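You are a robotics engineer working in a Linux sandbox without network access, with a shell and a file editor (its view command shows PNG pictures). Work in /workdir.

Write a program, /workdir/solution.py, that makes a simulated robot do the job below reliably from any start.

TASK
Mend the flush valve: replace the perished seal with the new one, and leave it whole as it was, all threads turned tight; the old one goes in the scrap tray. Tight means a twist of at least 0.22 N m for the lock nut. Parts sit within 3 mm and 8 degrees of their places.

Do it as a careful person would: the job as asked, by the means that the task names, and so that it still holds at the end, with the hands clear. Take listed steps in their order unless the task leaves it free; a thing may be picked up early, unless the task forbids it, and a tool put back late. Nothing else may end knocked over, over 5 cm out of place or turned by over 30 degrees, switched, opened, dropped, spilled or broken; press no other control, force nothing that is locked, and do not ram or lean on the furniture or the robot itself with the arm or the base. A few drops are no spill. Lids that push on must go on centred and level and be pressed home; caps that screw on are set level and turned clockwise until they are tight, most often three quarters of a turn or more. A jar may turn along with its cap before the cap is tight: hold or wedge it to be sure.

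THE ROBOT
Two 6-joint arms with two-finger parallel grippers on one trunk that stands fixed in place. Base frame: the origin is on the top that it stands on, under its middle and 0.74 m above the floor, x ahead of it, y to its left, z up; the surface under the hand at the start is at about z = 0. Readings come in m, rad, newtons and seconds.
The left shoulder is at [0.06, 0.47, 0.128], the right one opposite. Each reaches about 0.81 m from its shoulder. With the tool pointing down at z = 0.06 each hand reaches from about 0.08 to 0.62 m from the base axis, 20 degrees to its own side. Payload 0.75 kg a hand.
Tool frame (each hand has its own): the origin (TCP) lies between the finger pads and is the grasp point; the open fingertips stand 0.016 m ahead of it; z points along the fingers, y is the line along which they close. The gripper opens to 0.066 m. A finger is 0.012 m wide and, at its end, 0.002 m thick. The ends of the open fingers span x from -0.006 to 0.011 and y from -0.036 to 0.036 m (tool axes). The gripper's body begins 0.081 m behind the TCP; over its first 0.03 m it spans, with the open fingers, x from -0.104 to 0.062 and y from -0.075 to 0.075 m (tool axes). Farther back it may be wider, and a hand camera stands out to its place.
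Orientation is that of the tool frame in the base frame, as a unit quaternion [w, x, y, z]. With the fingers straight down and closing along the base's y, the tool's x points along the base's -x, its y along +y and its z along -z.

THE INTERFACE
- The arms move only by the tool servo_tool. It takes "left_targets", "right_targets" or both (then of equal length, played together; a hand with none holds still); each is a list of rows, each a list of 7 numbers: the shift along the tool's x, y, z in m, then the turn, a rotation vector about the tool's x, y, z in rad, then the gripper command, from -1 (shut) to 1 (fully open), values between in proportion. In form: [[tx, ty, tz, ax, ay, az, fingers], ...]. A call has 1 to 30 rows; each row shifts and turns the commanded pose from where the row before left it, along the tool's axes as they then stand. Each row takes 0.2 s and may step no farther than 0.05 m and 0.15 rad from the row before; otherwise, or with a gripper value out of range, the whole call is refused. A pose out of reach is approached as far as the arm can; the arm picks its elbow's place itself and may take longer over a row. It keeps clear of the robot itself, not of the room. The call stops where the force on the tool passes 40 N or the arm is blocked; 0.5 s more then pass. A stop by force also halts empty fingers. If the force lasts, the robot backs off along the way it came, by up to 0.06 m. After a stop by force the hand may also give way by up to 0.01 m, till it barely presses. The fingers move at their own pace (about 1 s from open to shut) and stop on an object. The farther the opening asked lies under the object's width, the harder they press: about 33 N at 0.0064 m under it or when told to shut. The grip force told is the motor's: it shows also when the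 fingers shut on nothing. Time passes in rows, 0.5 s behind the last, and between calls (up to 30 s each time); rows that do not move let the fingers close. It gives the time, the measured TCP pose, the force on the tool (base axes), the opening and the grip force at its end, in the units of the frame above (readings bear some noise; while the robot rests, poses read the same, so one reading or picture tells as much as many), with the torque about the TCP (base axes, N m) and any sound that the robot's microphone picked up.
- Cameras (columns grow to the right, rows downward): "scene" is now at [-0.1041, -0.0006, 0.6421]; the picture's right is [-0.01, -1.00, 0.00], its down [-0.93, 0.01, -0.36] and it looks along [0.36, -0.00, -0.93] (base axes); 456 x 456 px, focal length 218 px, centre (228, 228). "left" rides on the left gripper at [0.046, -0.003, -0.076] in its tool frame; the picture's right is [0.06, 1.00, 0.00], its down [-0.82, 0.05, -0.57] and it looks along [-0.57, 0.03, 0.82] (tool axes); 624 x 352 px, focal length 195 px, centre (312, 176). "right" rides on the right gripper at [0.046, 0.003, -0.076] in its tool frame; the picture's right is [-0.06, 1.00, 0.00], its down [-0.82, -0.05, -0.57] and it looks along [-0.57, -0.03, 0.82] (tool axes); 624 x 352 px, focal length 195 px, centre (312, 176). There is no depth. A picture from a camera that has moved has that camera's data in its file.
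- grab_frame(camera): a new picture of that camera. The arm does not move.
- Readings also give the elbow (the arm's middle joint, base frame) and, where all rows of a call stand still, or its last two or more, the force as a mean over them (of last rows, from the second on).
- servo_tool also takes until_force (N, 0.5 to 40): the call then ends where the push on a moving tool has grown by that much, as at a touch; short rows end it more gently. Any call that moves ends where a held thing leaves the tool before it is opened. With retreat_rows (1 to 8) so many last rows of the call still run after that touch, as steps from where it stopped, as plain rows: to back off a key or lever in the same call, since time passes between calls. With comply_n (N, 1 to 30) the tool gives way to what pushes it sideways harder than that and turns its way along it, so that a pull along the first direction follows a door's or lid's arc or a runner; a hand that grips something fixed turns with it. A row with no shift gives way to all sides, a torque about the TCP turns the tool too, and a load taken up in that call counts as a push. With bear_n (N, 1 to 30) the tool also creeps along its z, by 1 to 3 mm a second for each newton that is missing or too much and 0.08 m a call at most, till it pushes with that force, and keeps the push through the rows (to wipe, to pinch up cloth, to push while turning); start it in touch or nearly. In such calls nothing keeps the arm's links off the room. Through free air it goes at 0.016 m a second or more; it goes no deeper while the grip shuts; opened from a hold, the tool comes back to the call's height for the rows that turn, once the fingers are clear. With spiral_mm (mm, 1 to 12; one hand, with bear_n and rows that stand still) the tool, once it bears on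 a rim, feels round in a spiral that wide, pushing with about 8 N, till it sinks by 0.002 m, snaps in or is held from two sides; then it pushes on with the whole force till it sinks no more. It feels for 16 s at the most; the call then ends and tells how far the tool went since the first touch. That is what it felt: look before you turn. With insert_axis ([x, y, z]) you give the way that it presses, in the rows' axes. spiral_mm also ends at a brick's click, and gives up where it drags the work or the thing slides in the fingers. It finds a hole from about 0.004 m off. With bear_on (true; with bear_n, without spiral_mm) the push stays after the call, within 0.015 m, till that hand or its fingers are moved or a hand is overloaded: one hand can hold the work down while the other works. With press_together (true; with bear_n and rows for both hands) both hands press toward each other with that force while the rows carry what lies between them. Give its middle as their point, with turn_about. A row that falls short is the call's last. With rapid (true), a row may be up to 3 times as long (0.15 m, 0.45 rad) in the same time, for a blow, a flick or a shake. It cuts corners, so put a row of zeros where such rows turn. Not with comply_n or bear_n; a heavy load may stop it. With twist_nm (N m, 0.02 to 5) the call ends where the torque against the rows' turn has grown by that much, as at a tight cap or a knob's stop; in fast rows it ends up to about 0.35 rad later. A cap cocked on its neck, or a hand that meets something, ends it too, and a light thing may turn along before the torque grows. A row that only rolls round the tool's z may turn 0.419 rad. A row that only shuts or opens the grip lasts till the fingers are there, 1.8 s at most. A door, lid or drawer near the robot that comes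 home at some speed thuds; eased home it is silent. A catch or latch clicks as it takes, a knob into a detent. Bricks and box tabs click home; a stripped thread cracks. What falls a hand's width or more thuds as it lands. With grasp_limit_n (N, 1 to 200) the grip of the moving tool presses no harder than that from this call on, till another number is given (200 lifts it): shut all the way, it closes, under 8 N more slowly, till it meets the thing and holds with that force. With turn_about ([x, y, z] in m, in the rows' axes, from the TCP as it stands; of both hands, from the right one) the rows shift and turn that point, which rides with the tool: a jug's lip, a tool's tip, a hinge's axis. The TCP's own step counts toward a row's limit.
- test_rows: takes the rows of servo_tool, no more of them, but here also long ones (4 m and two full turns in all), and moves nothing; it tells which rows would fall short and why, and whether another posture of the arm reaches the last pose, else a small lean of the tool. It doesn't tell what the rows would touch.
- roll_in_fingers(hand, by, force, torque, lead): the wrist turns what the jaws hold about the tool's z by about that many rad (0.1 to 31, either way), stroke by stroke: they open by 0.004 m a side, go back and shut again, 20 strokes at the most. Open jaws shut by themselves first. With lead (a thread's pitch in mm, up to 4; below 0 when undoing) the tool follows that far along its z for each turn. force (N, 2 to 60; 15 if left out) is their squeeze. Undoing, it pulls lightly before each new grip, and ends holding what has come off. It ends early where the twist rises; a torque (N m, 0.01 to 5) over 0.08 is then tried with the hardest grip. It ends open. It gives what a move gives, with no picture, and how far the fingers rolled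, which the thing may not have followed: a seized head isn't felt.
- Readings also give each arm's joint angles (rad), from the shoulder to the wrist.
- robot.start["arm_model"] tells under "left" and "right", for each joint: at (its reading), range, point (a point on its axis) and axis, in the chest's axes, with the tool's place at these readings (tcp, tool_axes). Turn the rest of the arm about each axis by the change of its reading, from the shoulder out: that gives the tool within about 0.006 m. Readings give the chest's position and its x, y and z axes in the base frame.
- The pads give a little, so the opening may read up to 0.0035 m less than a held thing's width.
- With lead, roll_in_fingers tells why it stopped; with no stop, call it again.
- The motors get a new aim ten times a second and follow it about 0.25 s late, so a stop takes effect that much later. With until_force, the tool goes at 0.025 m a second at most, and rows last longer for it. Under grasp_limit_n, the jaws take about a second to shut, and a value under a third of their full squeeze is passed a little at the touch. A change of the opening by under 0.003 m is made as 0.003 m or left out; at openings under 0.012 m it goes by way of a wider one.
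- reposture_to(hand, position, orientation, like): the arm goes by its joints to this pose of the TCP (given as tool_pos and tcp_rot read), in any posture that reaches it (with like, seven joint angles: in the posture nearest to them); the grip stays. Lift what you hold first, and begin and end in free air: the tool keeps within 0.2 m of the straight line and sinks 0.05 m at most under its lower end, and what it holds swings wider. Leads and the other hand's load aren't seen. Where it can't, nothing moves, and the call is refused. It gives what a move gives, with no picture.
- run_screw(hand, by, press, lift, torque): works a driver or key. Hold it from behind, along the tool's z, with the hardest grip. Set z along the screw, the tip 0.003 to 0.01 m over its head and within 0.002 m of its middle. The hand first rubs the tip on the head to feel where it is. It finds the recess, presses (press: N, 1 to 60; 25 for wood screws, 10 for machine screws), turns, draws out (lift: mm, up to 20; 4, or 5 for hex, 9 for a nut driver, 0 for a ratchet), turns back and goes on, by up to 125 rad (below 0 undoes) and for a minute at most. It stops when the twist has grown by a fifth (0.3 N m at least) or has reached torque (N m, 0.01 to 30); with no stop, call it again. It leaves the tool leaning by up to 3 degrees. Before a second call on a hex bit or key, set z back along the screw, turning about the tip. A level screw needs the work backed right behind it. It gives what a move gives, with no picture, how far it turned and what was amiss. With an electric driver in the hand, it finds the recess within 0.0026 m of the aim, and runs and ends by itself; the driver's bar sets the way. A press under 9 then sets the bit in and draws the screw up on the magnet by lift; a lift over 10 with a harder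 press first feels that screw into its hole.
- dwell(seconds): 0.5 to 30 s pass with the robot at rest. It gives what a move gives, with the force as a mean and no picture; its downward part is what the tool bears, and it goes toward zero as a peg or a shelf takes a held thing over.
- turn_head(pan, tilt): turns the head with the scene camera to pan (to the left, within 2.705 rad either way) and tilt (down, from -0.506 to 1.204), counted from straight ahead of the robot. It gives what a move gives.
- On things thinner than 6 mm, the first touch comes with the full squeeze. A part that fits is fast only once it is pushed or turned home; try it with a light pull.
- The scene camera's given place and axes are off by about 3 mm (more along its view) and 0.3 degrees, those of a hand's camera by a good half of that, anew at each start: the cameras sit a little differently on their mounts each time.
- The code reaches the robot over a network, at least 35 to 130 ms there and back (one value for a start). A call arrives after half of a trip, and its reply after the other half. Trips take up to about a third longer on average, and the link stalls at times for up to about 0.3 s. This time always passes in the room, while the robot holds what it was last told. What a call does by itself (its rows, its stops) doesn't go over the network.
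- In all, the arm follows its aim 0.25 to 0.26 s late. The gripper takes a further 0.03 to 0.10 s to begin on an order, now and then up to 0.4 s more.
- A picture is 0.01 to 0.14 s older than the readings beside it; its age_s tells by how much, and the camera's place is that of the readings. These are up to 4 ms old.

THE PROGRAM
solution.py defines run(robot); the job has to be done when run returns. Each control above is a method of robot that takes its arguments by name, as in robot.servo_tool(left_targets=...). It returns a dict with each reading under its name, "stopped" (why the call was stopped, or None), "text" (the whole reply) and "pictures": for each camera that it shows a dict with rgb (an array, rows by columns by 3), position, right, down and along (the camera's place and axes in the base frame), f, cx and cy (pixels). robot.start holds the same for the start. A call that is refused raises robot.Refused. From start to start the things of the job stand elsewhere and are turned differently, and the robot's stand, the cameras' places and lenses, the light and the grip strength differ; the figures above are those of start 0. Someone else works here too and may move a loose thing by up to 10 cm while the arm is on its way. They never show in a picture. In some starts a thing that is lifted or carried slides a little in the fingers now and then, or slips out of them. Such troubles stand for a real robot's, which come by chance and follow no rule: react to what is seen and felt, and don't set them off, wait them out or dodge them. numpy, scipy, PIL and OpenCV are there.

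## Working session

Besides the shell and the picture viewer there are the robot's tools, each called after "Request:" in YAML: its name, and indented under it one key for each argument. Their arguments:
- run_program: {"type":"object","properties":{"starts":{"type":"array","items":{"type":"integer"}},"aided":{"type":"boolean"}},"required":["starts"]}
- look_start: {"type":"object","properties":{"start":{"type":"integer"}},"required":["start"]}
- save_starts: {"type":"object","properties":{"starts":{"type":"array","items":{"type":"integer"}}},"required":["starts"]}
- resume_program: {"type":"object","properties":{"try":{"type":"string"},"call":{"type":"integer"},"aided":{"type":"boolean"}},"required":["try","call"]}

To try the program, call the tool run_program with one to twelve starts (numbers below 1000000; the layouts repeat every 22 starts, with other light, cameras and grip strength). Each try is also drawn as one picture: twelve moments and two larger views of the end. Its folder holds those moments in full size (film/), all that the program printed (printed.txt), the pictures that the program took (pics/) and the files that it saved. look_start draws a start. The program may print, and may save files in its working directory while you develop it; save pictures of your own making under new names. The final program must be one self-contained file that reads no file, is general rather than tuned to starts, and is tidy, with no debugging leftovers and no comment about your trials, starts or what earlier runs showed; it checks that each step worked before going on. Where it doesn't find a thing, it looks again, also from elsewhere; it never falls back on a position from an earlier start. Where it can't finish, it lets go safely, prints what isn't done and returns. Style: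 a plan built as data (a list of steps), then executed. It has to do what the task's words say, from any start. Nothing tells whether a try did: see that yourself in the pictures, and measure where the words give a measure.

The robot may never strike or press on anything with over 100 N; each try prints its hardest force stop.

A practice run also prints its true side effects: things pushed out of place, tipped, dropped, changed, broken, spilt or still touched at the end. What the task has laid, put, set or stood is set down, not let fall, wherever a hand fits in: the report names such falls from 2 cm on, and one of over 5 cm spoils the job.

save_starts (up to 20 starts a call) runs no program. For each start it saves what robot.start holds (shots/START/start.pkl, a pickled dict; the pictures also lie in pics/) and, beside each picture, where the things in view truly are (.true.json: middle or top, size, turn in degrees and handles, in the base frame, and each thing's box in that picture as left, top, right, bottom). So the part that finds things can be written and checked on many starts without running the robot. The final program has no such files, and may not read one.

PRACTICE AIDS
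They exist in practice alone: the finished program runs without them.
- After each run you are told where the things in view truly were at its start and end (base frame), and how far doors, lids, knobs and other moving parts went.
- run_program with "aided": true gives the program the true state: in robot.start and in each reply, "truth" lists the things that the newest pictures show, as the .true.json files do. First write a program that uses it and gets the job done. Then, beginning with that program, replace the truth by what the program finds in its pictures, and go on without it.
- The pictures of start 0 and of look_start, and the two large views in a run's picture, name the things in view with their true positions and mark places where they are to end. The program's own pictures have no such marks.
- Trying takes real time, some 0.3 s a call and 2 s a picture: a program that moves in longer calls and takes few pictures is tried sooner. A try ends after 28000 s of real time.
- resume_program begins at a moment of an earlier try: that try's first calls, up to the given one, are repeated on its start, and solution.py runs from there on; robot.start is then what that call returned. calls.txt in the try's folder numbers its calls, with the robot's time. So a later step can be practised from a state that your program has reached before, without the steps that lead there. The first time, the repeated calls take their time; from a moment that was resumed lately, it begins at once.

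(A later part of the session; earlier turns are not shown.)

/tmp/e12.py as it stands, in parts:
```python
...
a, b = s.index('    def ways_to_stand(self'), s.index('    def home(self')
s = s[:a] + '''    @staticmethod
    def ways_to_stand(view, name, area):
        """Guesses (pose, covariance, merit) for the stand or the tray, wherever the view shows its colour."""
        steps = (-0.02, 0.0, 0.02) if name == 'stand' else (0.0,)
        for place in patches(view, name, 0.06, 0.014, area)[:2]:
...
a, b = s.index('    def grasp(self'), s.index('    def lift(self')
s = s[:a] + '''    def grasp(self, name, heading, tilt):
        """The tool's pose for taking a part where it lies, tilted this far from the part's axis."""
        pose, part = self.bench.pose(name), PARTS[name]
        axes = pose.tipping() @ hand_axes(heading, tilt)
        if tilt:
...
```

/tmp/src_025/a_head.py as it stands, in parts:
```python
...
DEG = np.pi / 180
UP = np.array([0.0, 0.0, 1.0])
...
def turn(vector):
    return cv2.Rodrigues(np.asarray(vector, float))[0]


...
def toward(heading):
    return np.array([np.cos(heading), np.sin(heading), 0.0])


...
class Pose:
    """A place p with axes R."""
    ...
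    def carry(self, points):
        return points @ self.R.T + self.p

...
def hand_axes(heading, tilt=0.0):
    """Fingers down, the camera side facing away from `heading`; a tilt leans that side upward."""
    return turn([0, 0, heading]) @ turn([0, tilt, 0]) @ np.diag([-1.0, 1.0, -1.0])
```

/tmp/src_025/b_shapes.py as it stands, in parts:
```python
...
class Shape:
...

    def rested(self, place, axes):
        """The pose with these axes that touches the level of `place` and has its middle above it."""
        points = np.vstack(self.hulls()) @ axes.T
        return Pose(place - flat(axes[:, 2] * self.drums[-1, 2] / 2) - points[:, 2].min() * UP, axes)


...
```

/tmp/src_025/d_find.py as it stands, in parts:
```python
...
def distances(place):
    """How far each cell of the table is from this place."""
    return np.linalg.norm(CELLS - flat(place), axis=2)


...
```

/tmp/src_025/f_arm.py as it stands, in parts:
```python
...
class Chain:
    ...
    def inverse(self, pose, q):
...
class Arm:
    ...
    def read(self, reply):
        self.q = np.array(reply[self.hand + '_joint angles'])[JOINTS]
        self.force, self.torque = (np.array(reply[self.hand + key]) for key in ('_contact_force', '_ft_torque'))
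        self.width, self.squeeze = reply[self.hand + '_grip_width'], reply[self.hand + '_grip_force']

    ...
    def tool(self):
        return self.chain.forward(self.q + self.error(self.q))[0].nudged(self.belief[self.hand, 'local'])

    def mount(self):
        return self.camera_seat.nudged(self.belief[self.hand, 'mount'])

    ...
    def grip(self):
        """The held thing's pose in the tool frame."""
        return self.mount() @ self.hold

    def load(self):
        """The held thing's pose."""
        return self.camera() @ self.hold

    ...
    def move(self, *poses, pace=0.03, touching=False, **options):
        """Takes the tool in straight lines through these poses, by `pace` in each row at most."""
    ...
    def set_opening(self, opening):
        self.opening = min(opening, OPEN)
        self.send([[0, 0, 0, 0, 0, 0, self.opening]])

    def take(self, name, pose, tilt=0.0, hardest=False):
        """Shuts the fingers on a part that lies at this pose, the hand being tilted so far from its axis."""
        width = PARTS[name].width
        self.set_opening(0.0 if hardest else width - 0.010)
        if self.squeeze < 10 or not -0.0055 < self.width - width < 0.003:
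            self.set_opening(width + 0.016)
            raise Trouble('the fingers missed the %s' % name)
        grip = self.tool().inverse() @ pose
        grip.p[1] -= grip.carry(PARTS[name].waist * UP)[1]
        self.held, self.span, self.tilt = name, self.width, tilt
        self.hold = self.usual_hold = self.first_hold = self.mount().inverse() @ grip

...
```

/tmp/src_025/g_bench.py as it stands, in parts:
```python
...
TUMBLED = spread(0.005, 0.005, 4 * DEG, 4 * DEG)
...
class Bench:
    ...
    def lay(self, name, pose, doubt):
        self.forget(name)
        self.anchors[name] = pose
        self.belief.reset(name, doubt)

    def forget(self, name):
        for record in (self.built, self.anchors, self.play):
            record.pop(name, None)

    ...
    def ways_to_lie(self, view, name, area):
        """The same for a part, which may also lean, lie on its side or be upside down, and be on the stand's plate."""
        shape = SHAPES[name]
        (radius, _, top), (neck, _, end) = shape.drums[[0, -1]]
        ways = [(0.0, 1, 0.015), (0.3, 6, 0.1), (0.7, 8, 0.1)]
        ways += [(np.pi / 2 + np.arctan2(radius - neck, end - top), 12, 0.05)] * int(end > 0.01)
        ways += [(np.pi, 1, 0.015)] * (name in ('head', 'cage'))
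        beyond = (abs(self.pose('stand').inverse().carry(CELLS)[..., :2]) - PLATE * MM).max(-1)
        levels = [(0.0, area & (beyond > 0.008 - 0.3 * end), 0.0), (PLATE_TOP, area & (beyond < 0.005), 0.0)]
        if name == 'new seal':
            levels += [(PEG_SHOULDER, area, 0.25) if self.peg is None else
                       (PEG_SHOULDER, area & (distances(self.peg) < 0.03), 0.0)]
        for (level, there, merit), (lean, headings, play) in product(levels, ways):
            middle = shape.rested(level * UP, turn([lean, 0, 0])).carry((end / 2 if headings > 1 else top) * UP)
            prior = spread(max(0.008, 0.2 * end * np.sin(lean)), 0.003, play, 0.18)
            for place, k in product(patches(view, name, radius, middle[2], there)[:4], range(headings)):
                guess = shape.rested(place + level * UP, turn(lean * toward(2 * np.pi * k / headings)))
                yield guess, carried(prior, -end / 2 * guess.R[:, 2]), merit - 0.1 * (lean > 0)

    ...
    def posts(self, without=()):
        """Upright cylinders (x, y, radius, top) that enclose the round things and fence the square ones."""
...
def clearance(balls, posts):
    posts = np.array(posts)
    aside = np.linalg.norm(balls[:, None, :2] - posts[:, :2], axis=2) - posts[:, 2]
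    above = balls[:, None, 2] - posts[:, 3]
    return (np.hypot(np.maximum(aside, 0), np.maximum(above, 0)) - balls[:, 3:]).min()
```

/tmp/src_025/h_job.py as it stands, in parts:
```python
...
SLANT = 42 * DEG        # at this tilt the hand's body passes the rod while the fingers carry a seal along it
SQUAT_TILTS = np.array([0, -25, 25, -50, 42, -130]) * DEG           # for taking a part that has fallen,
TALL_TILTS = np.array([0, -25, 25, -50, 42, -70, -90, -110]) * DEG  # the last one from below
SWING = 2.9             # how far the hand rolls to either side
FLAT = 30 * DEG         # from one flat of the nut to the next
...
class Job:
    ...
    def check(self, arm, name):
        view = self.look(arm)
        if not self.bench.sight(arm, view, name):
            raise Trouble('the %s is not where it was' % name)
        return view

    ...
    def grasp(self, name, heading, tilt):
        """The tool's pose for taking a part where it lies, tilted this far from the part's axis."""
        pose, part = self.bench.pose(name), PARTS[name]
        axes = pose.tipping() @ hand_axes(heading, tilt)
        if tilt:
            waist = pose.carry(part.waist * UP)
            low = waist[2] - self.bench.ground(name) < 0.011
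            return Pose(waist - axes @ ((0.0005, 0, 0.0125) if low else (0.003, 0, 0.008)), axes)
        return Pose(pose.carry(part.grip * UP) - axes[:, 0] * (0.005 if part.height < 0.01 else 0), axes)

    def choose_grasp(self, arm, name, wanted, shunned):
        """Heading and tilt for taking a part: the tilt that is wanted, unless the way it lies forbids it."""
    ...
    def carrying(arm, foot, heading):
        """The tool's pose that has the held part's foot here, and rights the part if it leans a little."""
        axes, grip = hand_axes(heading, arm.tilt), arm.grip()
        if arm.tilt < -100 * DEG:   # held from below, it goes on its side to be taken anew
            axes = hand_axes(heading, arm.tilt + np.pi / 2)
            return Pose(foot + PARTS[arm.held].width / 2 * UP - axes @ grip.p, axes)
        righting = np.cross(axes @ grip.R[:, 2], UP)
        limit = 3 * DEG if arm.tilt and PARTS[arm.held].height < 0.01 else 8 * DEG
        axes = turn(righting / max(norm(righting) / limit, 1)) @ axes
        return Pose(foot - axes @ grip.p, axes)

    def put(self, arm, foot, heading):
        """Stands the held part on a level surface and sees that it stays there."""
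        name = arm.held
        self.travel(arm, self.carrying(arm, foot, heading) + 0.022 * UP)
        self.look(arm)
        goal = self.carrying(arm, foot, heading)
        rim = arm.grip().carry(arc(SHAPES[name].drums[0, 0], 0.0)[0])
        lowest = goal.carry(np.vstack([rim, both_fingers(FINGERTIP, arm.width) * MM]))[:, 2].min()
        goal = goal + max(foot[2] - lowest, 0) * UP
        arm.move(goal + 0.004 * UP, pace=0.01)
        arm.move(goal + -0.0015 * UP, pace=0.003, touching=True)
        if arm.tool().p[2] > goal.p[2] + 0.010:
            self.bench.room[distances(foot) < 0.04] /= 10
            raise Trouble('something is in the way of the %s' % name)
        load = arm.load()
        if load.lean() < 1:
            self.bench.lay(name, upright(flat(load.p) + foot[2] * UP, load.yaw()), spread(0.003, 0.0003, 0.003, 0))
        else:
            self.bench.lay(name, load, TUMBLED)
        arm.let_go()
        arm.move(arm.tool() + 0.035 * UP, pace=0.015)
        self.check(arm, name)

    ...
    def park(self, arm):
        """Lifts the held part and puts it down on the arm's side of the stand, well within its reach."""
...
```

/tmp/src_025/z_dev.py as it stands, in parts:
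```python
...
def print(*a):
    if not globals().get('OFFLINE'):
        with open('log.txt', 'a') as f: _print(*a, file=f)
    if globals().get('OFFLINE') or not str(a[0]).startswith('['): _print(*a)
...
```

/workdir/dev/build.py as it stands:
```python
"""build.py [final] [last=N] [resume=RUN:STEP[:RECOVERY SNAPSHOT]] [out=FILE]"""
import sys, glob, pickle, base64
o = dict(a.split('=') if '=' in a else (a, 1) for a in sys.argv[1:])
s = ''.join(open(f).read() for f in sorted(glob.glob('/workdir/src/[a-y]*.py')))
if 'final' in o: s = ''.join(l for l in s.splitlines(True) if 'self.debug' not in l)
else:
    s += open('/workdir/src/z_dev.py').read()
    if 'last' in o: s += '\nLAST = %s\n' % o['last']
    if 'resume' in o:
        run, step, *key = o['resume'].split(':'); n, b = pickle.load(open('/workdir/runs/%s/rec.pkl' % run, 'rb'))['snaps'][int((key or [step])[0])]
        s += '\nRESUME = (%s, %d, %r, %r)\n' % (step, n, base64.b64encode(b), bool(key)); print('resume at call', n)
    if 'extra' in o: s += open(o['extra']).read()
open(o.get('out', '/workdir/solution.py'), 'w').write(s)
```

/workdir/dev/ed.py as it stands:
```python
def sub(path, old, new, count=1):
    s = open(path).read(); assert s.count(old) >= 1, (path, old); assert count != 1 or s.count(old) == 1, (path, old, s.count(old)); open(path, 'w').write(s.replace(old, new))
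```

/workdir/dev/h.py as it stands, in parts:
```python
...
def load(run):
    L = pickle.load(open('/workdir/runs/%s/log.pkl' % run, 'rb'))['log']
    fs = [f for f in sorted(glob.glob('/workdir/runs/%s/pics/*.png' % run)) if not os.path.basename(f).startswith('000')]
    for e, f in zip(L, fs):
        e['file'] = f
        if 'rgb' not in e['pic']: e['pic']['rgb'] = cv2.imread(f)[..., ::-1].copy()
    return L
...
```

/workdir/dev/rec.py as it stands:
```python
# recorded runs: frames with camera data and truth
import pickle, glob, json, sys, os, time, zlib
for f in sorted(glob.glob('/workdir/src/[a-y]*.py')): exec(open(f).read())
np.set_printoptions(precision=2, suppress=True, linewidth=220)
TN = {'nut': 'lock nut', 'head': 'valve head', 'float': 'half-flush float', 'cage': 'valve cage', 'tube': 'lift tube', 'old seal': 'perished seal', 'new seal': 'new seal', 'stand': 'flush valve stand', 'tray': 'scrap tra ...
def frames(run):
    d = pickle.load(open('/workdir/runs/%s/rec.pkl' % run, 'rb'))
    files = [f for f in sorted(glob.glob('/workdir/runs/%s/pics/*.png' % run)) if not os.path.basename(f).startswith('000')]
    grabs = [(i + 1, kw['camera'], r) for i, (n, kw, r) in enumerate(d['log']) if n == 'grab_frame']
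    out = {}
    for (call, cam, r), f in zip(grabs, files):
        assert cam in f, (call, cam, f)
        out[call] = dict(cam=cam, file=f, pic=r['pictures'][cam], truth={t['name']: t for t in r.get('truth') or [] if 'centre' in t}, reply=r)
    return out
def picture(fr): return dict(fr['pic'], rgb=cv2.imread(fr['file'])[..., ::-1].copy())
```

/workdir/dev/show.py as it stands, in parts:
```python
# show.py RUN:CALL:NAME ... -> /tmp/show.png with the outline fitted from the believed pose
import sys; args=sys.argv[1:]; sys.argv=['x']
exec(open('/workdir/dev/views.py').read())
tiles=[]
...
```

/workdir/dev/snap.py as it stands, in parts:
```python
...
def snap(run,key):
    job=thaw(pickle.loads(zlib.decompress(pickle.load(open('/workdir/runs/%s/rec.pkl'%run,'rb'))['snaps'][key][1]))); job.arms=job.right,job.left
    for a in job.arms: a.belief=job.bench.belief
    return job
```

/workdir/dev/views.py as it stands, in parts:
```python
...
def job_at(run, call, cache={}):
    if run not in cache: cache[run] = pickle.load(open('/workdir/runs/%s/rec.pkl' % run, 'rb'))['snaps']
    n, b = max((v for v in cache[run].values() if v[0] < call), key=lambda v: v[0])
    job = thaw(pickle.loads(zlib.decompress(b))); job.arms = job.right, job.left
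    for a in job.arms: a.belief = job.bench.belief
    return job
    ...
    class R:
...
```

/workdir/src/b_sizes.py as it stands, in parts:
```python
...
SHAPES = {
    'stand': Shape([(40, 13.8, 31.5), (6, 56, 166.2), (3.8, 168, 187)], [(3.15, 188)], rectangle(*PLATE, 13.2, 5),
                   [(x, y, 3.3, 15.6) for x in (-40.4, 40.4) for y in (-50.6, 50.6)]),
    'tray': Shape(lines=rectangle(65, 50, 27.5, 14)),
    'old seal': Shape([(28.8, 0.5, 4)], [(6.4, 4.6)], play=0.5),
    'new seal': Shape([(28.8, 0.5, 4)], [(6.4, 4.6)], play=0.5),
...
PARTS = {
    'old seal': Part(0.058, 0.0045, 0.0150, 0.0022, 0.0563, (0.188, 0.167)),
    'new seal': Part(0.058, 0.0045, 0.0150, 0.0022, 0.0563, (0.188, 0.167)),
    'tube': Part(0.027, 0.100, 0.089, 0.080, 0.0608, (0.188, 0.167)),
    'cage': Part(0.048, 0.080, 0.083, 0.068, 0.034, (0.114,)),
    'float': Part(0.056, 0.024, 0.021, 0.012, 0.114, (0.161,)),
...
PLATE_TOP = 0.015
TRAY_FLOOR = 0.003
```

```bash
cd /workdir && sed -n 1,140p dev/mock.py | cut -c1-200 | head -120
```

```text
"""A rough stand-in for the robot, for shaking out the program's logic."""
import sys, pickle, json, glob, subprocess, os
opts = dict(a.split('=') for a in sys.argv[2:])
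out = '/tmp/mock_sol_%d.py' % os.getpid()
subprocess.run(["python3", "/workdir/dev/build.py", "out=" + out] + ["%s=%s" % (k, opts[k]) for k in ("extra", "last") if k in opts]); OFFLINE = True; JOINTLOG = 'joints' in opts
exec(compile(open(out).read(), out, 'exec'))
RGB = {'nut': (60, 58, 55), 'head': (72, 150, 80), 'float': (86, 138, 190), 'cage': (250, 249, 240), 'tube': (226, 217, 195), 'old seal': (86, 77, 63), 'new seal': (235, 105, 85), 'stand': (140, 142, 
class Mock:
    class Refused(Exception): pass
    def __init__(s, n, slips=(), moves=()):
        s.rng = np.random.default_rng(n); st = pickle.load(open('/workdir/shots/%d/start.pkl' % n, 'rb')); s.st = st; s.t = 0
        T = {}
        for f in glob.glob('/workdir/shots/%d/pics/*.true.json' % n):
            for t in json.load(open(f))['things']: T[t['name']] = t
        c = lambda k: flat(T[k].get('centre', T[k].get('top')))
        s.V = c('lock nut'); s.P = {k: upright(s.V + PARTS[k].seat * UP) for k in PARTS}; s.P['stand'] = upright(s.V)
        s.P['new seal'] = upright(c('new seal') + PEG_SHOULDER * UP); s.peg = c('new seal'); s.P['tray'] = upright(c('scrap tray'), T['scrap tray']['yaw'] * DEG)
        s.thread = 0.0; s.A = {}; s.slips, s.moves, s.carries = dict(slips), dict(moves), 0; s.hard = 0; s.near = {}
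        for h in ('left', 'right'):
            ch = Chain(st, h); q = np.array(st[h + '_joint angles'])[JOINTS]; tool = ch.forward(q)[0]
            rd = Pose(st[h + '_tool_pos'], Rotation.from_quat(np.roll(st[h + '_tcp_rot'], -1)).as_matrix())
            s.A[h] = dict(ch=ch, q=q, aim=q.copy(), cmd=tool.nudged(np.r_[0, 0, .002, 0, .012, 0]), w=.066, held=None, off=s.rng.normal(0, [.008, .005, .005, .03, .012, .04]), mount=rd.inverse() @ cam
        s.start = dict(st, pictures={c: s.picture(c) for c in ('left', 'right', 'scene')})
    def tool(s, h, q=None): a = s.A[h]; return a['ch'].forward((a['q'] if q is None else q) + a['off'])[0]
    def support(s, k, p):
        """height at which part k with foot p comes to rest"""
        d = norm(flat(p - s.P['stand'].p)); gate = PARTS[k].gates[0]
        if d < 0.02 and p[2] > PARTS[k].seat - .01:
            if p[2] > gate - 0.0015 and d > {'nut': .0013, 'cage': .0008, 'float': .0008}.get(k, .0025): return gate
            return PARTS[k].seat + (s.thread if k == 'nut' else 0)
        if norm(flat(p - s.peg)) < .01: return PEG_SHOULDER
        return TRAY_FLOOR if norm(flat(p - s.P['tray'].p)) < .04 else 0.0
    def drop(s, h, far=0):
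        a = s.A[h]; k = a['held']; a['held'] = None; p = s.P[k].p
        if norm(flat(p - s.P['stand'].p)) < .004 and p[2] < ROD_TOP: p = flat(s.P['stand'].p) + p[2] * UP
        elif far: p = p + far * toward(s.rng.uniform(-1.5, 1.5))
        z = s.support(k, p)
        if p[2] - z > .012: print('MOCK: %s fell %.0f mm' % (k, (p[2] - z) * 1e3))
        s.P[k] = upright(flat(p) + z * UP, s.P[k].yaw())
    def step(s, h, row, twist):
        a = s.A[h]; ch = a['ch']; a['cmd'] = a['cmd'] @ Pose(row[:3], turn(row[3:6])); s.t += .2
        aim = ch.inverse(a['cmd'], a['aim']); a['aim'] = aim
        if (aim < ch.range[:, 0]).any() or (aim > ch.range[:, 1]).any(): raise RuntimeError('joint limit %s' % aim)
        aim = aim + s.rng.normal(0, .0013, 6); q = np.clip(a['q'], aim - DEAD_BAND, aim + DEAD_BAND); a['F'] = np.array([0, 0, -3.]); a['T'] = np.zeros(3); why = None
        k = a['held']
        if k:
            new = s.tool(h, q) @ a['grip']; old = s.P[k]; lo = s.support(k, flat(new.p) + old.p[2] * UP); hi = 9
            if k == 'nut' and norm(flat(old.p - s.P['stand'].p)) < .005 and old.p[2] < PARTS[k].seat + .0088:
                s.thread -= (q[5] - a['q'][5]) / 2 / np.pi * PITCH
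                if s.thread < 0:
                    back = -s.thread / PITCH * 2 * np.pi; s.thread = 0; q[5] -= back; a['T'][2] = 20 * back
                    if twist and a['T'][2] > twist: why = 'twist'
                s.thread = min(s.thread, .008); lo = PARTS[k].seat + s.thread
                if s.thread < .0078: hi = lo + .0003
                new = s.tool(h, q) @ a['grip']
            dz = np.clip(new.p[2], lo, hi) - new.p[2]
            if dz: q = ch.inverse(ch.forward(q)[0] + dz * UP, q); a['F'] = np.array([0, 0, dz * 2000 + 4 * np.sign(dz)]); s.hard = max(s.hard, abs(dz * 2000))
            s.P[k] = s.tool(h, q) @ a['grip']; a['path'] += norm(s.P[k].p - old.p)
        s.watch(h, q); a['q'] = q; ask = a['ask'] = .033 * (row[6] + 1); tool = s.tool(h)
        if k and ask > PARTS[k].width: s.drop(h)
        elif k and a['path'] > a['slip']: s.drop(h, .04); a['w'] = ask; return 'the held thing left the tool'
        elif not k and ask < a['w'] - .001:
            for k in PARTS:
                g = tool.inverse() @ s.P[k]; top = tool.inverse().carry(s.P[k].carry(PARTS[k].height * UP))
                if ask < PARTS[k].width < a['w'] and norm(top[:2]) < .008 and -.02 < top[2] < .0145:
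                    if abs(top[1]) > .003 or abs(top[0] - (.004 if 'seal' in k else 0)) > .003: print('MOCK: off-centre grasp', k, top * 1e3)
                    g.p[1] -= top[1] * .7; a.update(held=k, grip=g, path=0, slip=s.slips.get(k, [9])[0]); s.slips[k] = s.slips.get(k, [9])[1:] or [9]; break
        a['w'] = PARTS[a['held']].width - .002 if a['held'] else ask
        for k, (d, count) in list(s.moves.items()):
            if k not in (s.A['left']['held'], s.A['right']['held']) and (k not in PARTS or s.P[k].p[2] < .03) and not a['held'] and norm(tool.p - s.P[k].p) < d and s.t > count or k == 'tray' and norm(
                shift = np.array([.06, .05 if k in ('new seal', 'tray') else -.03, 0]); print('MOCK: moved', k); del s.moves[k]
                for j in [j for j in s.P if norm(flat(s.P[j].p - s.P[k].p)) < .01]: s.P[j] = s.P[j] + shift
                if k == 'new seal': s.peg = s.peg + shift
        return why
    def watch(s, h, q):
        a = s.A[h]; tool, _, pts = a['ch'].forward(q + a['off']); body = np.c_[tool.carry(HAND_BALLS[:, :3] * MM), HAND_BALLS[:, 3] * MM]
        balls = np.vstack([np.c_[np.linspace(pts[2], pts[4], 7), np.full(7, .036)], body])
        posts = {'mast': [(0, 0, .025, 1)], 'table': [(0, 0, 9, 0)], 'things': [(*p.p[:2], r, p.p[2] + hi) for k, p in s.P.items() if k != a['held'] for r, _, hi in SHAPES[k].drums]}
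        for k, v in posts.items():
            c = clearance(balls, v)
            if c < s.near.get(k, (9,))[0]: s.near[k] = (c, max(k for k in SNAPS if k < 100))
    def reply(s, why=None):
        r = dict(stopped=why, text=why or '', time_s=s.t, pictures={})
        for h, a in s.A.items():
            r.update({h + '_joint angles': np.insert(a['q'].round(3), 2, 0), h + '_contact_force': a['F'], h + '_ft_torque': a['T'], h + '_grip_width': a['w'], h + '_grip_force': 33 if a['held'] else 
        return r
    def servo_tool(s, left_targets=None, right_targets=None, twist_nm=None, until_force=None):
        h, rows = ('left', left_targets) if left_targets else ('right', right_targets); why = None
        assert 1 <= len(rows) <= 30
        for r in rows:
            if norm(r[:3]) > .05 or norm(r[3:6]) > (.419 if not any(r[:5]) else .15): raise s.Refused('row too long %s' % r)
        for r in rows:
            why = s.step(h, r, twist_nm)
            if not why and s.A[h]['F'][2] > (until_force or 40) + 4: why = 'force'
            if why: a = s.A[h]; a['cmd'] = a['ch'].forward(a['q'])[0]; a['aim'] = a['q'].copy(); break
        s.t += .6
        return s.reply(why)
    def turn_head(s, pan, tilt): return s.reply()
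    def grab_frame(s, camera):
        r = s.reply(); r['pictures'][camera] = s.picture(camera)
        r['truth'] = [dict(name=TN[k], centre=p.p, foot_top_z=[p.p[2]], yaw=p.yaw() / DEG, tilt=p.lean() / DEG) for k, p in s.P.items()]
        return r
    def picture(s, c):
        p = dict(s.st['pictures'][c]); cam = camera_pose(p) if c == 'scene' else s.tool(c) @ s.A[c]['mount']; H, W = p['rgb'].shape[:2]; K = 2
        im = np.full((H * K, W * K, 3), (200, 188, 180), np.uint8)
        def poly(P, col):
            P = (np.array(P) - cam.p) @ cam.R
            if (P[:, 2] < .01).any():
                a, b = P[P[:, 2] >= .01], P[P[:, 2] < .01]
                if not len(a): return
                P = np.vstack([a] + [a + (x - a) * ((a[:, 2:] - .01) / (a[:, 2:] - x[2])) for x in b[::max(1, len(b) // 6)]])
            uv = np.clip(((P[:, :2] / P[:, 2:] * p['f'] + [p['cx'], p['cy']]) * K - .5) * 16, -4e5, 4e5)
            cv2.fillConvexPoly(im, cv2.convexHull(uv.round().astype(np.int32)), tuple(float(x) for x in col), cv2.LINE_4, 4)
        ring = lambda r, z: np.c_[(r - .00015) * np.cos(np.arange(48) / 48 * 2 * np.pi), (r - .00015) * np.sin(np.arange(48) / 48 * 2 * np.pi), np.full(48, z)]
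        box = lambda x, y, z: np.array([(a * x, b * y, z) for a in (-1, 1) for b in (-1, 1)])
        poly(box(.4, .7, 0) + [s.V[0] - .03, -.05, 0], (148, 170, 142))
        for y in (-.47, .47): poly(ring(.11, .01) + [.06, y, 0], (50, 48, 46))
        poly(ring(.045, .02), (120, 120, 125)); poly(ring(.06, .01) + s.V + [.195, -.42, 0], (170, 195, 225)); poly(ring(.03, .005) + s.peg, (170, 120, 70))
        poly(s.P['tray'].carry(box(.065, .05, .0275)), (250, 225, 110)); poly(s.P['stand'].carry(box(.0601, .0744, .0132)), (85, 100, 125))
        for x, y, r, z in SHAPES['stand'].studs: poly(s.P['stand'].carry(ring(r, z) + [x, y, 0]), (240, 240, 240))
```

```bash
cd /workdir && python3 - <<'E'
exec(open('/workdir/dev/ed.py').read())
sub('src/b_shapes.py','''    def rested(self, place, axes):''','''    def lying(self):
        """How far its axis is from the vertical when it lies on its side."""
        (radius, _, top), (neck, _, end) = self.drums[[0, -1]]
        return np.pi / 2 + np.arctan2(radius - neck, end - top)

    def rested(self, place, axes):''')
sub('src/g_bench.py','''        (radius, _, top), (neck, _, end) = shape.drums[[0, -1]]
''','''        (radius, _, top), (_, _, end) = shape.drums[[0, -1]]
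''')
sub('src/g_bench.py','[(np.pi / 2 + np.arctan2(radius - neck, end - top), 12, 0.05)]','[(shape.lying(), 12, 0.05)]')
sub('src/b_sizes.py','''TRAY_FLOOR = 0.003
''','''TRAY_FLOOR = 0.003


def purchase(name, tilt):
    """Width, height and distance from the axis of what the fingers take: of an upturned cage, its ring's wall."""
    if name == 'cage' and tilt < -150 * DEG:
        return 0.005, 0.004, 0.0335
    return PARTS[name].width, PARTS[name].waist, 0.0
''')
sub('src/f_arm.py','''        width = PARTS[name].width
        self.set_opening(0.0 if hardest else width - 0.010)''','''        width, waist, aside = purchase(name, tilt)
        self.set_opening(0.0 if hardest else width - 0.010)''')
sub('src/f_arm.py','grip.p[1] -= grip.carry(PARTS[name].waist * UP)[1]','grip.p[1] -= grip.carry(waist * UP)[1] + aside')
sub('src/h_job.py','''            waist = pose.carry(part.waist * UP)
''','''            _, height, aside = purchase(name, tilt)
            waist = pose.carry(height * UP) + aside * axes[:, 1]
''')
sub('src/h_job.py','''SQUAT_TILTS = np.array([0, -25, 25, -50, 42, -130]) * DEG           # for taking a part that has fallen,
TALL_TILTS = np.array([0, -25, 25, -50, 42, -70, -90, -110]) * DEG  # the last one from below
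''','''SQUAT_TILTS = np.array([0, -25, 25, -50, 42, -130]) * DEG                   # for taking a part that has fallen;
TALL_TILTS = np.array([0, -25, 25, -50, 42, -65, -80, -110, -180]) * DEG    # the last ones come from its foot's side
''')
sub('src/h_job.py','''        axes, grip = hand_axes(heading, arm.tilt), arm.grip()
        if arm.tilt < -100 * DEG:   # held from below, it goes on its side to be taken anew
            axes = hand_axes(heading, arm.tilt + np.pi / 2)
            return Pose(foot + PARTS[arm.held].width / 2 * UP - axes @ grip.p, axes)
''','''        axes, grip, shape = hand_axes(heading, arm.tilt), arm.grip(), SHAPES[arm.held]
        if arm.tilt < -100 * DEG:   # held from below, it goes on its side to be taken anew
            return shape.rested(foot, hand_axes(heading, arm.tilt + shape.lying()) @ grip.R) @ grip.inverse()
''')
sub('src/h_job.py','''        arm.move(arm.tool() + 0.035 * UP, pace=0.015)
        self.check(arm, name)''','''        arm.move(arm.tool() + 0.035 * (UP if arm.tilt >= 0 else -goal.R[:, 2]), pace=0.015)
        self.check(arm, name)''')
E
cat > /tmp/feas.py <<'E'
exec(open('/workdir/dev/snap.py').read())
from collections import Counter
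import copy
name=sys.argv[1]; rng=np.random.default_rng(1); C=Counter()
base=snap('025_start546',100)
class Stop(Exception): pass
for trial in range(int(sys.argv[2])):
    job=copy.deepcopy(base); job.arms=job.right,job.left; b=job.bench; arm=job.right
    for a in job.arms: a.belief=b.belief
    b.forget(name); b.forget('tube'); b.forget('cage'); sh=SHAPES[name]
    while True:
        p=np.array([rng.uniform(.12,.42),rng.uniform(-.62,-.15),0])
        if clearance(np.array([[*p[:2],.0,.055]]),b.posts())>0 and b.room[np.unravel_index(distances(p).argmin(),b.room.shape)]>.03: break
    lean=np.pi if sys.argv[3]=='up' else sh.lying()
    b.lay(name,sh.rested(p,turn(lean*toward(rng.uniform(0,6.28)))),TUMBLED); seq=[]
    for k in range(5):
        try: h,t=job.choose_grasp(arm,name,0.0,set())
        except Trouble: seq.append('NOGRASP'); break
        seq.append(round(t/DEG))
        if t==0: break
        g=job.grasp(name,h,t); arm.held,arm.tilt,arm.hold=name,t,arm.mount().inverse()@g.inverse()@b.pose(name); b.forget(name)
        job.lift=lambda a:None
        def put(a,foot,heading):
            pose=job.carrying(a,foot,heading)@a.grip(); b.lay(name,pose,TUMBLED); a.held=None
        job.put=put
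        try: job.park(arm)
        except Trouble: seq.append('NOPUT'); break
    C[tuple(seq)]+=1
    if isinstance(seq[-1],str): print(p,seq)
print(name,sys.argv[3],C)
E
export OMP_NUM_THREADS=1 OPENBLAS_NUM_THREADS=1
(timeout 500 python3 /tmp/feas.py cage 20 up; timeout 200 python3 /tmp/feas.py tube 30 side) & timeout 550 python3 /tmp/feas.py cage 40 side; wait
```

```text
cage up Counter({(-180, -65, 0): 20})
cage side Counter({(42, 0): 15, (-65, 0): 14, (-110, -65, 0): 6, (-80, 0): 4, (-180, -65, 0): 1})
tube side Counter({(-50, 0): 14, (-65, 0): 7, (-110, -50, 0): 5, (-80, 0): 2, (42, 0): 2})
```

```bash
cd /workdir && python3 - <<'E'
exec(open('/workdir/dev/ed.py').read())
sub('src/h_job.py','''SQUAT_TILTS = np.array([0, -25, 25, -50, 42, -130]) * DEG                   # for taking a part that has fallen;
TALL_TILTS = np.array([0, -25, 25, -50, 42, -65, -80, -110, -180]) * DEG    # the last ones come from its foot's side
''','''SQUAT_TILTS = np.array([0, -25, 25, -50, 42, -130]) * DEG               # for taking a part that has fallen;
TALL_TILTS = np.array([0, -25, 25, -65, -80, -110, 42, -180]) * DEG     # those past -100 come from below it
''')
E
python3 dev/build.py resume=025_start546:11:100 last=12
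```

```text
resume at call 280
```

Request:
resume_program:
  try: "025_start546"
  call: 280
  aided: true

```text
start 546: the program ran to its end; ended at 585 s after 101 calls; force stops 0; side effects: none; picture: runs/028_start546/film.png
truly, at the start (base frame, m): new seal middle [0.189, -0.081, 0.026], turned 91.0 degrees; valve cage middle [0.035, -0.15, 0.074], turned 90.0 degrees; half-flush float middle [0.035, -0.15, 0.126], turned 90.0 degrees; valve head middle [0.035, -0.15, 0.163], turned 90.0 degrees; lock nut middle [0.035, -0.15, 0.18], turned 90.0 degrees; scrap tray top [0.091, 0.19, 0.003], turned 78.0 degrees; filter mat middle [0.23, -0.57, 0.008], turned 93.0 degrees; seal peg middle [0.189, -0.081, 0.018], turned 91.0 degrees
truly, at the end (base frame, m): new seal middle [0.036, -0.149, 0.058], turned 113.0 degrees; lift tube middle [0.036, -0.15, 0.111], turned 91.0 degrees; valve cage middle [0.319, -0.469, 0.035], turned -81.0 degrees; half-flush float middle [0.276, -0.373, 0.012], turned 111.0 degrees; valve head middle [0.284, -0.285, 0.01], turned 111.0 degrees; lock nut middle [0.208, -0.284, 0.007], turned 68.0 degrees; perished seal middle [0.091, 0.192, 0.005], turned 111.0 degrees; scrap tray top [0.091, 0.193, 0.003], turned 79.0 degrees; filter mat middle [0.23, -0.57, 0.008], turned 93.0 degrees; scrap tray middle [0.091, 0.193, 0.014], turned 79.0 degrees
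While trying to put on the cage: the fingers do not get round the cage.
While trying to put on the cage: the fingers do not get round the cage.
While trying to put on the cage: the fingers do not get round the cage.
While trying to put on the cage: the fingers do not get round the cage.
While trying to put on the cage: the fingers do not get round the cage.
While trying to put on the cage: the cage is not where it was.
Not done: put on the cage.
```

```bash
cd /workdir && cut -c1-190 runs/028_start546/log.txt | head -120
```

```text
[280 375s] RECOVER cage snapshot 100
[282 377s]   move [ 316.9 -461.   130. ] miss [-0.5  0.  -2.7] F [-0.3  0.6 -4.8] 
[284 383s]   move [  35.3 -148.7  233.1] miss [ 1.4 -0.8 -4.4] F [ 0.8 -6.9 -4.2] 
[285 -1s]   sight stand True ov0.91 sh0.48 su1 n569 moved [-0.2  0.  -0.5] [  34.9 -148.9    0. ] y0 t0.1 T(35 -150 0 y90 t0)
[285 -1s]   search_rod cage None T(204 -402 0 y126 t180)
[285 -1s] STEP 11 put on the cage real 18 offsets [ 12.    2.8   3.7   4.5 -12.2 -29.5]
[286 389s]   move [ 316.5 -461.   240. ] miss [-0.8  1.   3.4] F [-6.1  0.  -4.3] 
[287 -1s]   search cage False  T(204 -402 0 y126 t180)
[289 -1s]   search cage True [ 201.3 -400.7   79.2] y-0 t179.8 m2.24 ov0.99 sh0.92 li0.80 n132 T(204 -402 0 y126 t180)
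[290 399s]   move [ 201.3 -400.6  150. ] miss [2.  0.1 0.8] F [4.9 1.  2. ] 
[291 -1s]   search cage True [ 208.  -398.3   81.2] y0 t179.7 m2.20 ov1.00 sh0.84 li0.85 n86 T(204 -402 0 y126 t180)
[293 410s]   move [ 221.4 -429.1  130.1] miss [ 0.2  1.2 -0.7] F [-2.1 -0.3 -2.9] 
[294 -1s]   sight cage True ov1.00 sh0.98 su0 n93 moved [-0.8 -1.3  0.4] [ 207.2 -399.5   81.6] y0 t180.0 T(204 -402 0 y126 t180)
[295 411s]   move [ 222.1 -429.7  110.6] miss [-1.5  0.3  1.3] F [1.4 0.3 3.6] 
[296 -1s]   sight cage True ov1.00 sh0.97 su2 n90 moved [ 0.1  0.1 -0.5] [ 207.2 -399.4   81.2] y-0 t179.7 T(204 -402 0 y126 t180)
[297 413s]   move [ 178.4 -416.8   85.1] miss [ 38.5 -11.9  24.4] F [4.8 0.3 1.9] 
While trying to put on the cage: the fingers do not get round the cage.
[297 413s] RECOVER cage snapshot 101
[299 414s]   move [ 216.3 -428.8  130. ] miss [-1.7 -0.4 -0.5] F [-0.1  2.3 -4.1] 
[301 421s]   move [ 231.6 -376.2  130.2] miss [ 1.  -0.3 -3. ] F [-4.  -2.3 -1.3] 
[302 -1s]   sight cage True ov1.00 sh0.91 su1 n91 moved [0.2 0.3 0.2] [ 207.3 -399.3   81.3] y-0 t179.9 T(204 -402 0 y126 t180)
[303 424s]   move [ 240.7 -395.5  130.3] miss [ 0.3 -0.1  2.3] F [5.1 1.9 1.8] 
[304 -1s]   sight cage True ov1.00 sh0.95 su1 n92 moved [-0.1  0.   0.3] [ 207.3 -399.3   81.5] y-0 t179.9 T(204 -402 0 y126 t180)
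[305 431s]   move [ 186.7 -372.7  130.5] miss [-2.1 -0.   1. ] F [2.9 0.9 1.7] 
[306 -1s]   sight cage True ov0.97 sh0.81 su0 n91 moved [0.1 0.3 0.1] [ 207.3 -399.1   81.5] y-0 t180.0 T(204 -402 0 y126 t180)
[307 432s]   move [ 181.5 -377.6  110.5] miss [0.7 0.9 1. ] F [0.7 2.2 2.8] 
[308 -1s]   sight cage True ov0.99 sh0.79 su1 n89 moved [0.1 0.2 0.1] [ 207.3 -399.    81.5] y-0 t179.9 T(204 -402 0 y126 t180)
[309 434s]   move [ 207.6 -432.7   85.5] miss [-16.7  37.5  17. ] F [-0.6  0.9  1.2] 
While trying to put on the cage: the fingers do not get round the cage.
[309 434s] RECOVER cage snapshot 102
[311 436s]   move [ 190.9 -395.2  130. ] miss [-0.3 -0.3 -0.6] F [-0.2 -1.1 -4.1] 
[313 439s]   move [ 185.5 -373.4  130.6] miss [-0.8  0.8  0. ] F [-1.4 -2.9 -3.9] 
[314 -1s]   sight cage True ov0.96 sh0.79 su0 n91 moved [ 0.1 -0.1  0. ] [ 207.3 -399.1   81.5] y-0 t179.9 T(204 -402 0 y126 t180)
[315 440s]   move [ 185.4 -373.6  110.6] miss [ 0.  -0.4  0.4] F [1.7 1.4 3.3] 
[316 -1s]   sight cage True ov1.00 sh0.79 su2 n89 moved [-0.1 -0.1 -0.5] [ 207.3 -399.1   81.4] y-0 t179.9 T(204 -402 0 y126 t180)
[317 442s]   move [ 179.8 -418.5   85.4] miss [ 3.7 28.7 16.8] F [2.  4.4 1.6] 
While trying to put on the cage: the fingers do not get round the cage.
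[317 442s] RECOVER cage snapshot 103
[319 444s]   move [ 183.5 -389.8  130. ] miss [-0.2 -0.7 -0.6] F [-0.6 -0.4 -5.3] 
[322 457s]   move [ 220.4 -430.1  130.3] miss [ 2.4  0.  -0.5] F [-4.5  1.  -3.2] 
[323 -1s]   sight cage True ov1.00 sh0.98 su2 n92 moved [ 0.4 -0.3  0.4] [ 207.3 -399.2   81.5] y-0 t180.0 T(204 -402 0 y126 t180)
[325 468s]   move [ 182.4 -376.7  130.5] miss [-0.2 -2.3  2.8] F [-1.3 -1.7 -3. ] 
[326 -1s]   sight cage True ov1.00 sh0.85 su2 n93 moved [-0.2  0.5  0.1] [ 207.2 -399.1   81.5] y0 t179.9 T(204 -402 0 y126 t180)
[328 478s]   move [ 219.9 -430.3  130.4] miss [ 1.1  1.5 -2.7] F [-3.1 -1.2 -3.2] 
[329 -1s]   sight cage True ov1.00 sh0.98 su0 n92 moved [-0.1 -0.   0.1] [ 207.2 -399.1   81.5] y0 t180.0 T(204 -402 0 y126 t180)
[330 480s]   move [ 220.4 -430.   110.5] miss [-0.3 -0.5  1.3] F [0.5 1.8 3.4] 
[331 -1s]   sight cage True ov1.00 sh0.97 su0 n89 moved [-0.1 -0.  -0.2] [ 207.1 -399.1   81.5] y0 t180.0 T(204 -402 0 y126 t180)
[332 481s]   move [ 203.8 -432.6   85.5] miss [11.7  1.3 19.4] F [ 5.3 -0.1  1.5] 
While trying to put on the cage: the fingers do not get round the cage.
[332 481s] RECOVER cage snapshot 104
[334 482s]   move [ 215.5 -431.3  130. ] miss [-0.9 -0.2 -1.2] F [-0.2  1.2 -3.5] 
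[336 484s]   move [ 220.7 -429.9  130.5] miss [ 1.3 -0.3 -0.3] F [-4.4 -1.1 -2.8] 
[337 -1s]   sight cage True ov1.00 sh0.98 su2 n92 moved [0.3 0.1 0.2] [ 207.2 -399.1   81.5] y-0 t180.0 T(204 -402 0 y126 t180)
[339 495s]   move [ 183.7 -375.   130.5] miss [-2.4 -0.8  0.8] F [-0.3 -1.2  1.1] 
[340 -1s]   sight cage True ov0.98 sh0.80 su1 n91 moved [-0.1 -0.2 -0.2] [ 207.2 -399.1   81.5] y-0 t180.0 T(204 -402 0 y126 t180)
[342 506s]   move [ 223.3 -428.7  130.5] miss [ 2.  -0.  -1.2] F [-4.  -0.3 -3. ] 
[343 -1s]   sight cage True ov1.00 sh0.98 su0 n91 moved [-0.1 -0.1  0.1] [ 207.2 -399.2   81.5] y-0 t180.0 T(204 -402 0 y126 t180)
[344 506s]   move [ 226.1 -427.   110.5] miss [ 1.8 -0.2  1.2] F [ 1.6 -0.7  2.8] 
[345 -1s]   sight cage True ov1.00 sh0.96 su0 n90 moved [ 0.1  0.2 -0. ] [ 207.2 -399.1   81.5] y-0 t180.0 T(204 -402 0 y126 t180)
[346 508s]   move [ 176.1 -386.4   85.5] miss [ 46.6 -36.8  24.2] F [4.4 0.6 1.7] 
While trying to put on the cage: the fingers do not get round the cage.
[346 508s] RECOVER cage snapshot 105
[348 509s]   move [ 222.1 -423.4  130. ] miss [-1.5 -0.4 -1.1] F [ 0.3  0.4 -3.8] 
[350 515s]   move [ 240.6 -395.6  130.5] miss [-0.5 -1.1 -2.2] F [-4.3 -2.2 -3.2] 
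[351 -1s]   sight cage True ov1.00 sh0.95 su1 n91 moved [-0.4 -0.2  0.1] [ 207.1 -399.2   81.5] y-0 t180.0 T(204 -402 0 y126 t180)
[352 519s]   move [ 224.2 -428.1  130.5] miss [-0.1  0.   2.2] F [4.4 1.7 1.6] 
[353 -1s]   sight cage True ov1.00 sh0.98 su4 n93 moved [0.6 0.3 0.3] [ 207.1 -399.2   81.5] y-0 t180.0 T(204 -402 0 y126 t180)
[354 520s]   move [ 222.8 -429.   110.5] miss [ 0.7  0.3 -1.3] F [ 1.6 -1.2  2.2] 
[355 -1s]   sight cage True ov1.00 sh0.98 su1 n90 moved [ 0.   0.1 -0.3] [ 207.1 -399.2   81.5] y-0 t180.0 T(204 -402 0 y126 t180)
[356 522s]   move [ 220.7 -429.9   85.5] miss [0.2 0.2 0.5] F [0.6 0.5 2.1] 
[357 -1s]   sight cage True ov0.98 sh0.94 su0 n85 moved [-0.  -0.   0.1] [ 207.1 -399.2   81.5] y-0 t180.0 T(204 -402 0 y126 t180)
[358 525s]   move [ 239.8 -390.9   85.5] miss [-0.8  0.2 -1.1] F [-3.9 -1.6 -1.4] 
[358 525s]   settle 1 calls [-18.8 -38.8   0.4] -> [-0.8  0.2 -1.1] lean [-6.   0.7 -3.2]
[359 526s]   take cage tilt -180 w 0.0029 gf 32.7 F [-3.8 -1.7 -0.5] T [-2. -4. -2.]
[360 528s]   move [ 239.5 -390.5  114.7] miss [-0.9 -0.4  1.3] F [-0.7 -0.3 -5. ] foot 112.6
[361 -1s]   load cage ov0.97 sh0.80 su0 n60 grip [  2.9 -33.2   3.1] [0.5 0. ] [ 206.4 -399.5  112.7] y0 t179.6 T(203 -402 31 y125 t180)
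[363 537s]   move [ 281.  -490.5   76.6] miss [-1.5 -1.6 -3.8] F [1.3 0.2 2.7] foot 69.1
[364 -1s]   wide
[364 -1s]   load cage ov0.55 sh0.31 su16 n64 grip [  2.9 -33.2   3.1] [0.5 0. ] [ 312.3 -497.7   69.1] y160 t111.0 T(317 -469 -8 y-79 t122)
[365 538s]   move [ 281.  -490.5   58.6] miss [ 0.9 -0.3  2.3] F [-4.6  2.2  6. ] foot 57.3
[366 540s]   move* [ 281.  -490.5   53.1] miss [ 0.6 -0.4  1. ] F [-1.  -2.1  6. ] foot 50.5
[368 543s]   move [ 274.3 -522.7   66. ] miss [ 1.1 -0.9 -1. ] F [-0.1  2.1 -4.8] 
[369 -1s]   wide
[369 -1s]   sight cage True ov0.81 sh0.49 su3 n89 moved [ 2.5  6.6 -0.8] [ 317.  -490.    49.7] y157 t113.1 T(319 -467 -20 y-66 t110)
[371 554s]   move [ 337.5 -422.6   71. ] miss [-0.1  3.3  0.6] F [2.  0.2 2.3] 
[372 -1s]   wide
[372 -1s]   wide
[372 -1s]   sight cage False ov0.64 sh0.57 su20 n137 moved [0. 0. 0.] [ 317.  -490.    49.7] y157 t113.1 T(319 -467 -20 y-66 t110)
[372 -1s]   search cage False  T(319 -467 -20 y-66 t110)
[373 563s]   move [ 317. -490.  240.] miss [-2.6 -0.8  1.8] F [5.4 0.  3.6] 
[374 -1s]   search cage True [ 309.7 -496.9   54.1] y-21 t112.1 m2.11 ov0.87 sh0.65 li0.89 n137 T(319 -467 -20 y-66 t110)
[375 569s]   move [ 323.1 -462.3  150. ] miss [0.2 0.1 0.3] F [ 1.5 -1.3  2.3] 
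[376 -1s]   search cage True [ 309.4 -496.9   53. ] y-33 t111.6 m2.11 ov0.86 sh0.63 li0.89 n139 T(319 -467 -20 y-66 t110)
[377 577s]   move [ 336.5 -431.3   76.2] miss [ 1.7  2.8 -1.7] F [1.2 0.3 2.6] 
[378 -1s]   wide
[378 -1s]   sight cage True ov0.76 sh0.61 su0 n115 moved [ 0.2  0.2 -1.3] [ 309.5 -496.8   51.7] y-33 t110.6 T(319 -467 -20 y-66 t110)
[379 579s]   move [ 337.  -430.9   56. ] miss [-0.2 -0.1 -1. ] F [2.1 0.9 2.8] 
[380 -1s]   wide
[380 -1s]   wide
[380 -1s]   sight cage False ov0.62 sh0.49 su13 n112 moved [0. 0. 0.] [ 309.5 -496.8   51.7] y-33 t110.6 T(320 -468 -19 y-72 t109)
While trying to put on the cage: the cage is not where it was.
[381 585s]   move [ 299.9 -423.1  320. ] miss [-2.6 -1.5  0.3] F [4.7 1.4 5. ] 
Not done: put on the cage.
[381 585s] END real 502
```

```bash
cd /workdir && cat dev/show.py; ls runs/028_start546/pics | tail -12; cat > /tmp/ly.py <<'E'
import sys; sys.argv=['x']
exec(open('/workdir/dev/views.py').read())
run='028_start546'
d=pickle.load(open('/workdir/runs/%s/rec.pkl'%run,'rb'))
files=[f for f in sorted(glob.glob('/workdir/runs/%s/pics/*.png'%run))]
grabs=[(i+281,kw['camera'],r) for i,(n,kw,r) in enumerate(d['log']) if n=='grab_frame']
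files=files[-len(grabs):]
tiles=[]
for (c,cam,r),f in zip(grabs,files):
    if c in (364,369,372,376,378,380):
        im=cv2.imread(f)[0:260,172:452]; t=cv2.resize(im,None,fx=2.2,fy=2.2,interpolation=cv2.INTER_CUBIC); cv2.putText(t,str(c),(5,25),0,.8,(0,255,255)); tiles.append(t)
cv2.imwrite('/tmp/show.png',np.vstack([np.hstack(tiles[:3]),np.hstack(tiles[3:])]))
E
python3 /tmp/ly.py
```

```text
# show.py RUN:CALL:NAME ... -> /tmp/show.png with the outline fitted from the believed pose
import sys; args=sys.argv[1:]; sys.argv=['x']
exec(open('/workdir/dev/views.py').read())
tiles=[]
for a in args:
    run,c,name=a.split(':'); c=int(c); fr=frames(run)[c]; job,arm,v=view_at(run,c,fr); b=job.bench; t=fr['truth'].get(TN[name]); T=true_pose(t)
    b.built.pop(name,None)
    g=b.pose(name) if name in b.anchors and norm(b.pose(name).p-T.p)<.02 else T
    f=wide_fit(v,b.stack(name),g,spread(0.005, 0.002, 0.015, 12 * DEG)); print(a,f.pose.p*1e3,'ov %.2f sh %.2f su %.1f'%(f.overall,f.sharpness,f.surprise))
    im=cv2.imread(fr['file']); c0=v.pixels(f.pose.carry(np.array([0,0,.01]))).round().astype(int); R=int(max(20,1.6*SHAPES[name].drums[0,0]*v.f/v.depth(f.pose.p))); K=400/(2*R)
    M=np.array([[K,0,-(c0[0]-R)*K],[0,K,-(c0[1]-R)*K]]); raw=cv2.warpAffine(im,M,(400,400),flags=cv2.INTER_CUBIC); ov=raw.copy()
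    o,miss,st,found,_=f.debug
    for uv,ok in zip(o.uv,found): cv2.circle(ov,tuple((M@np.r_[uv,1]).round().astype(int)),2,(255,255,255) if ok else (0,0,255),-1)
    tiles.append(np.vstack([raw,ov]))
cv2.imwrite('/tmp/show.png',np.hstack(tiles))
414_right.json
414_right.png
418_right.json
418_right.png
420_right.json
420_right.png
422_right.json
422_right.png
424_right.json
424_right.png
426_right.json
426_right.png
```

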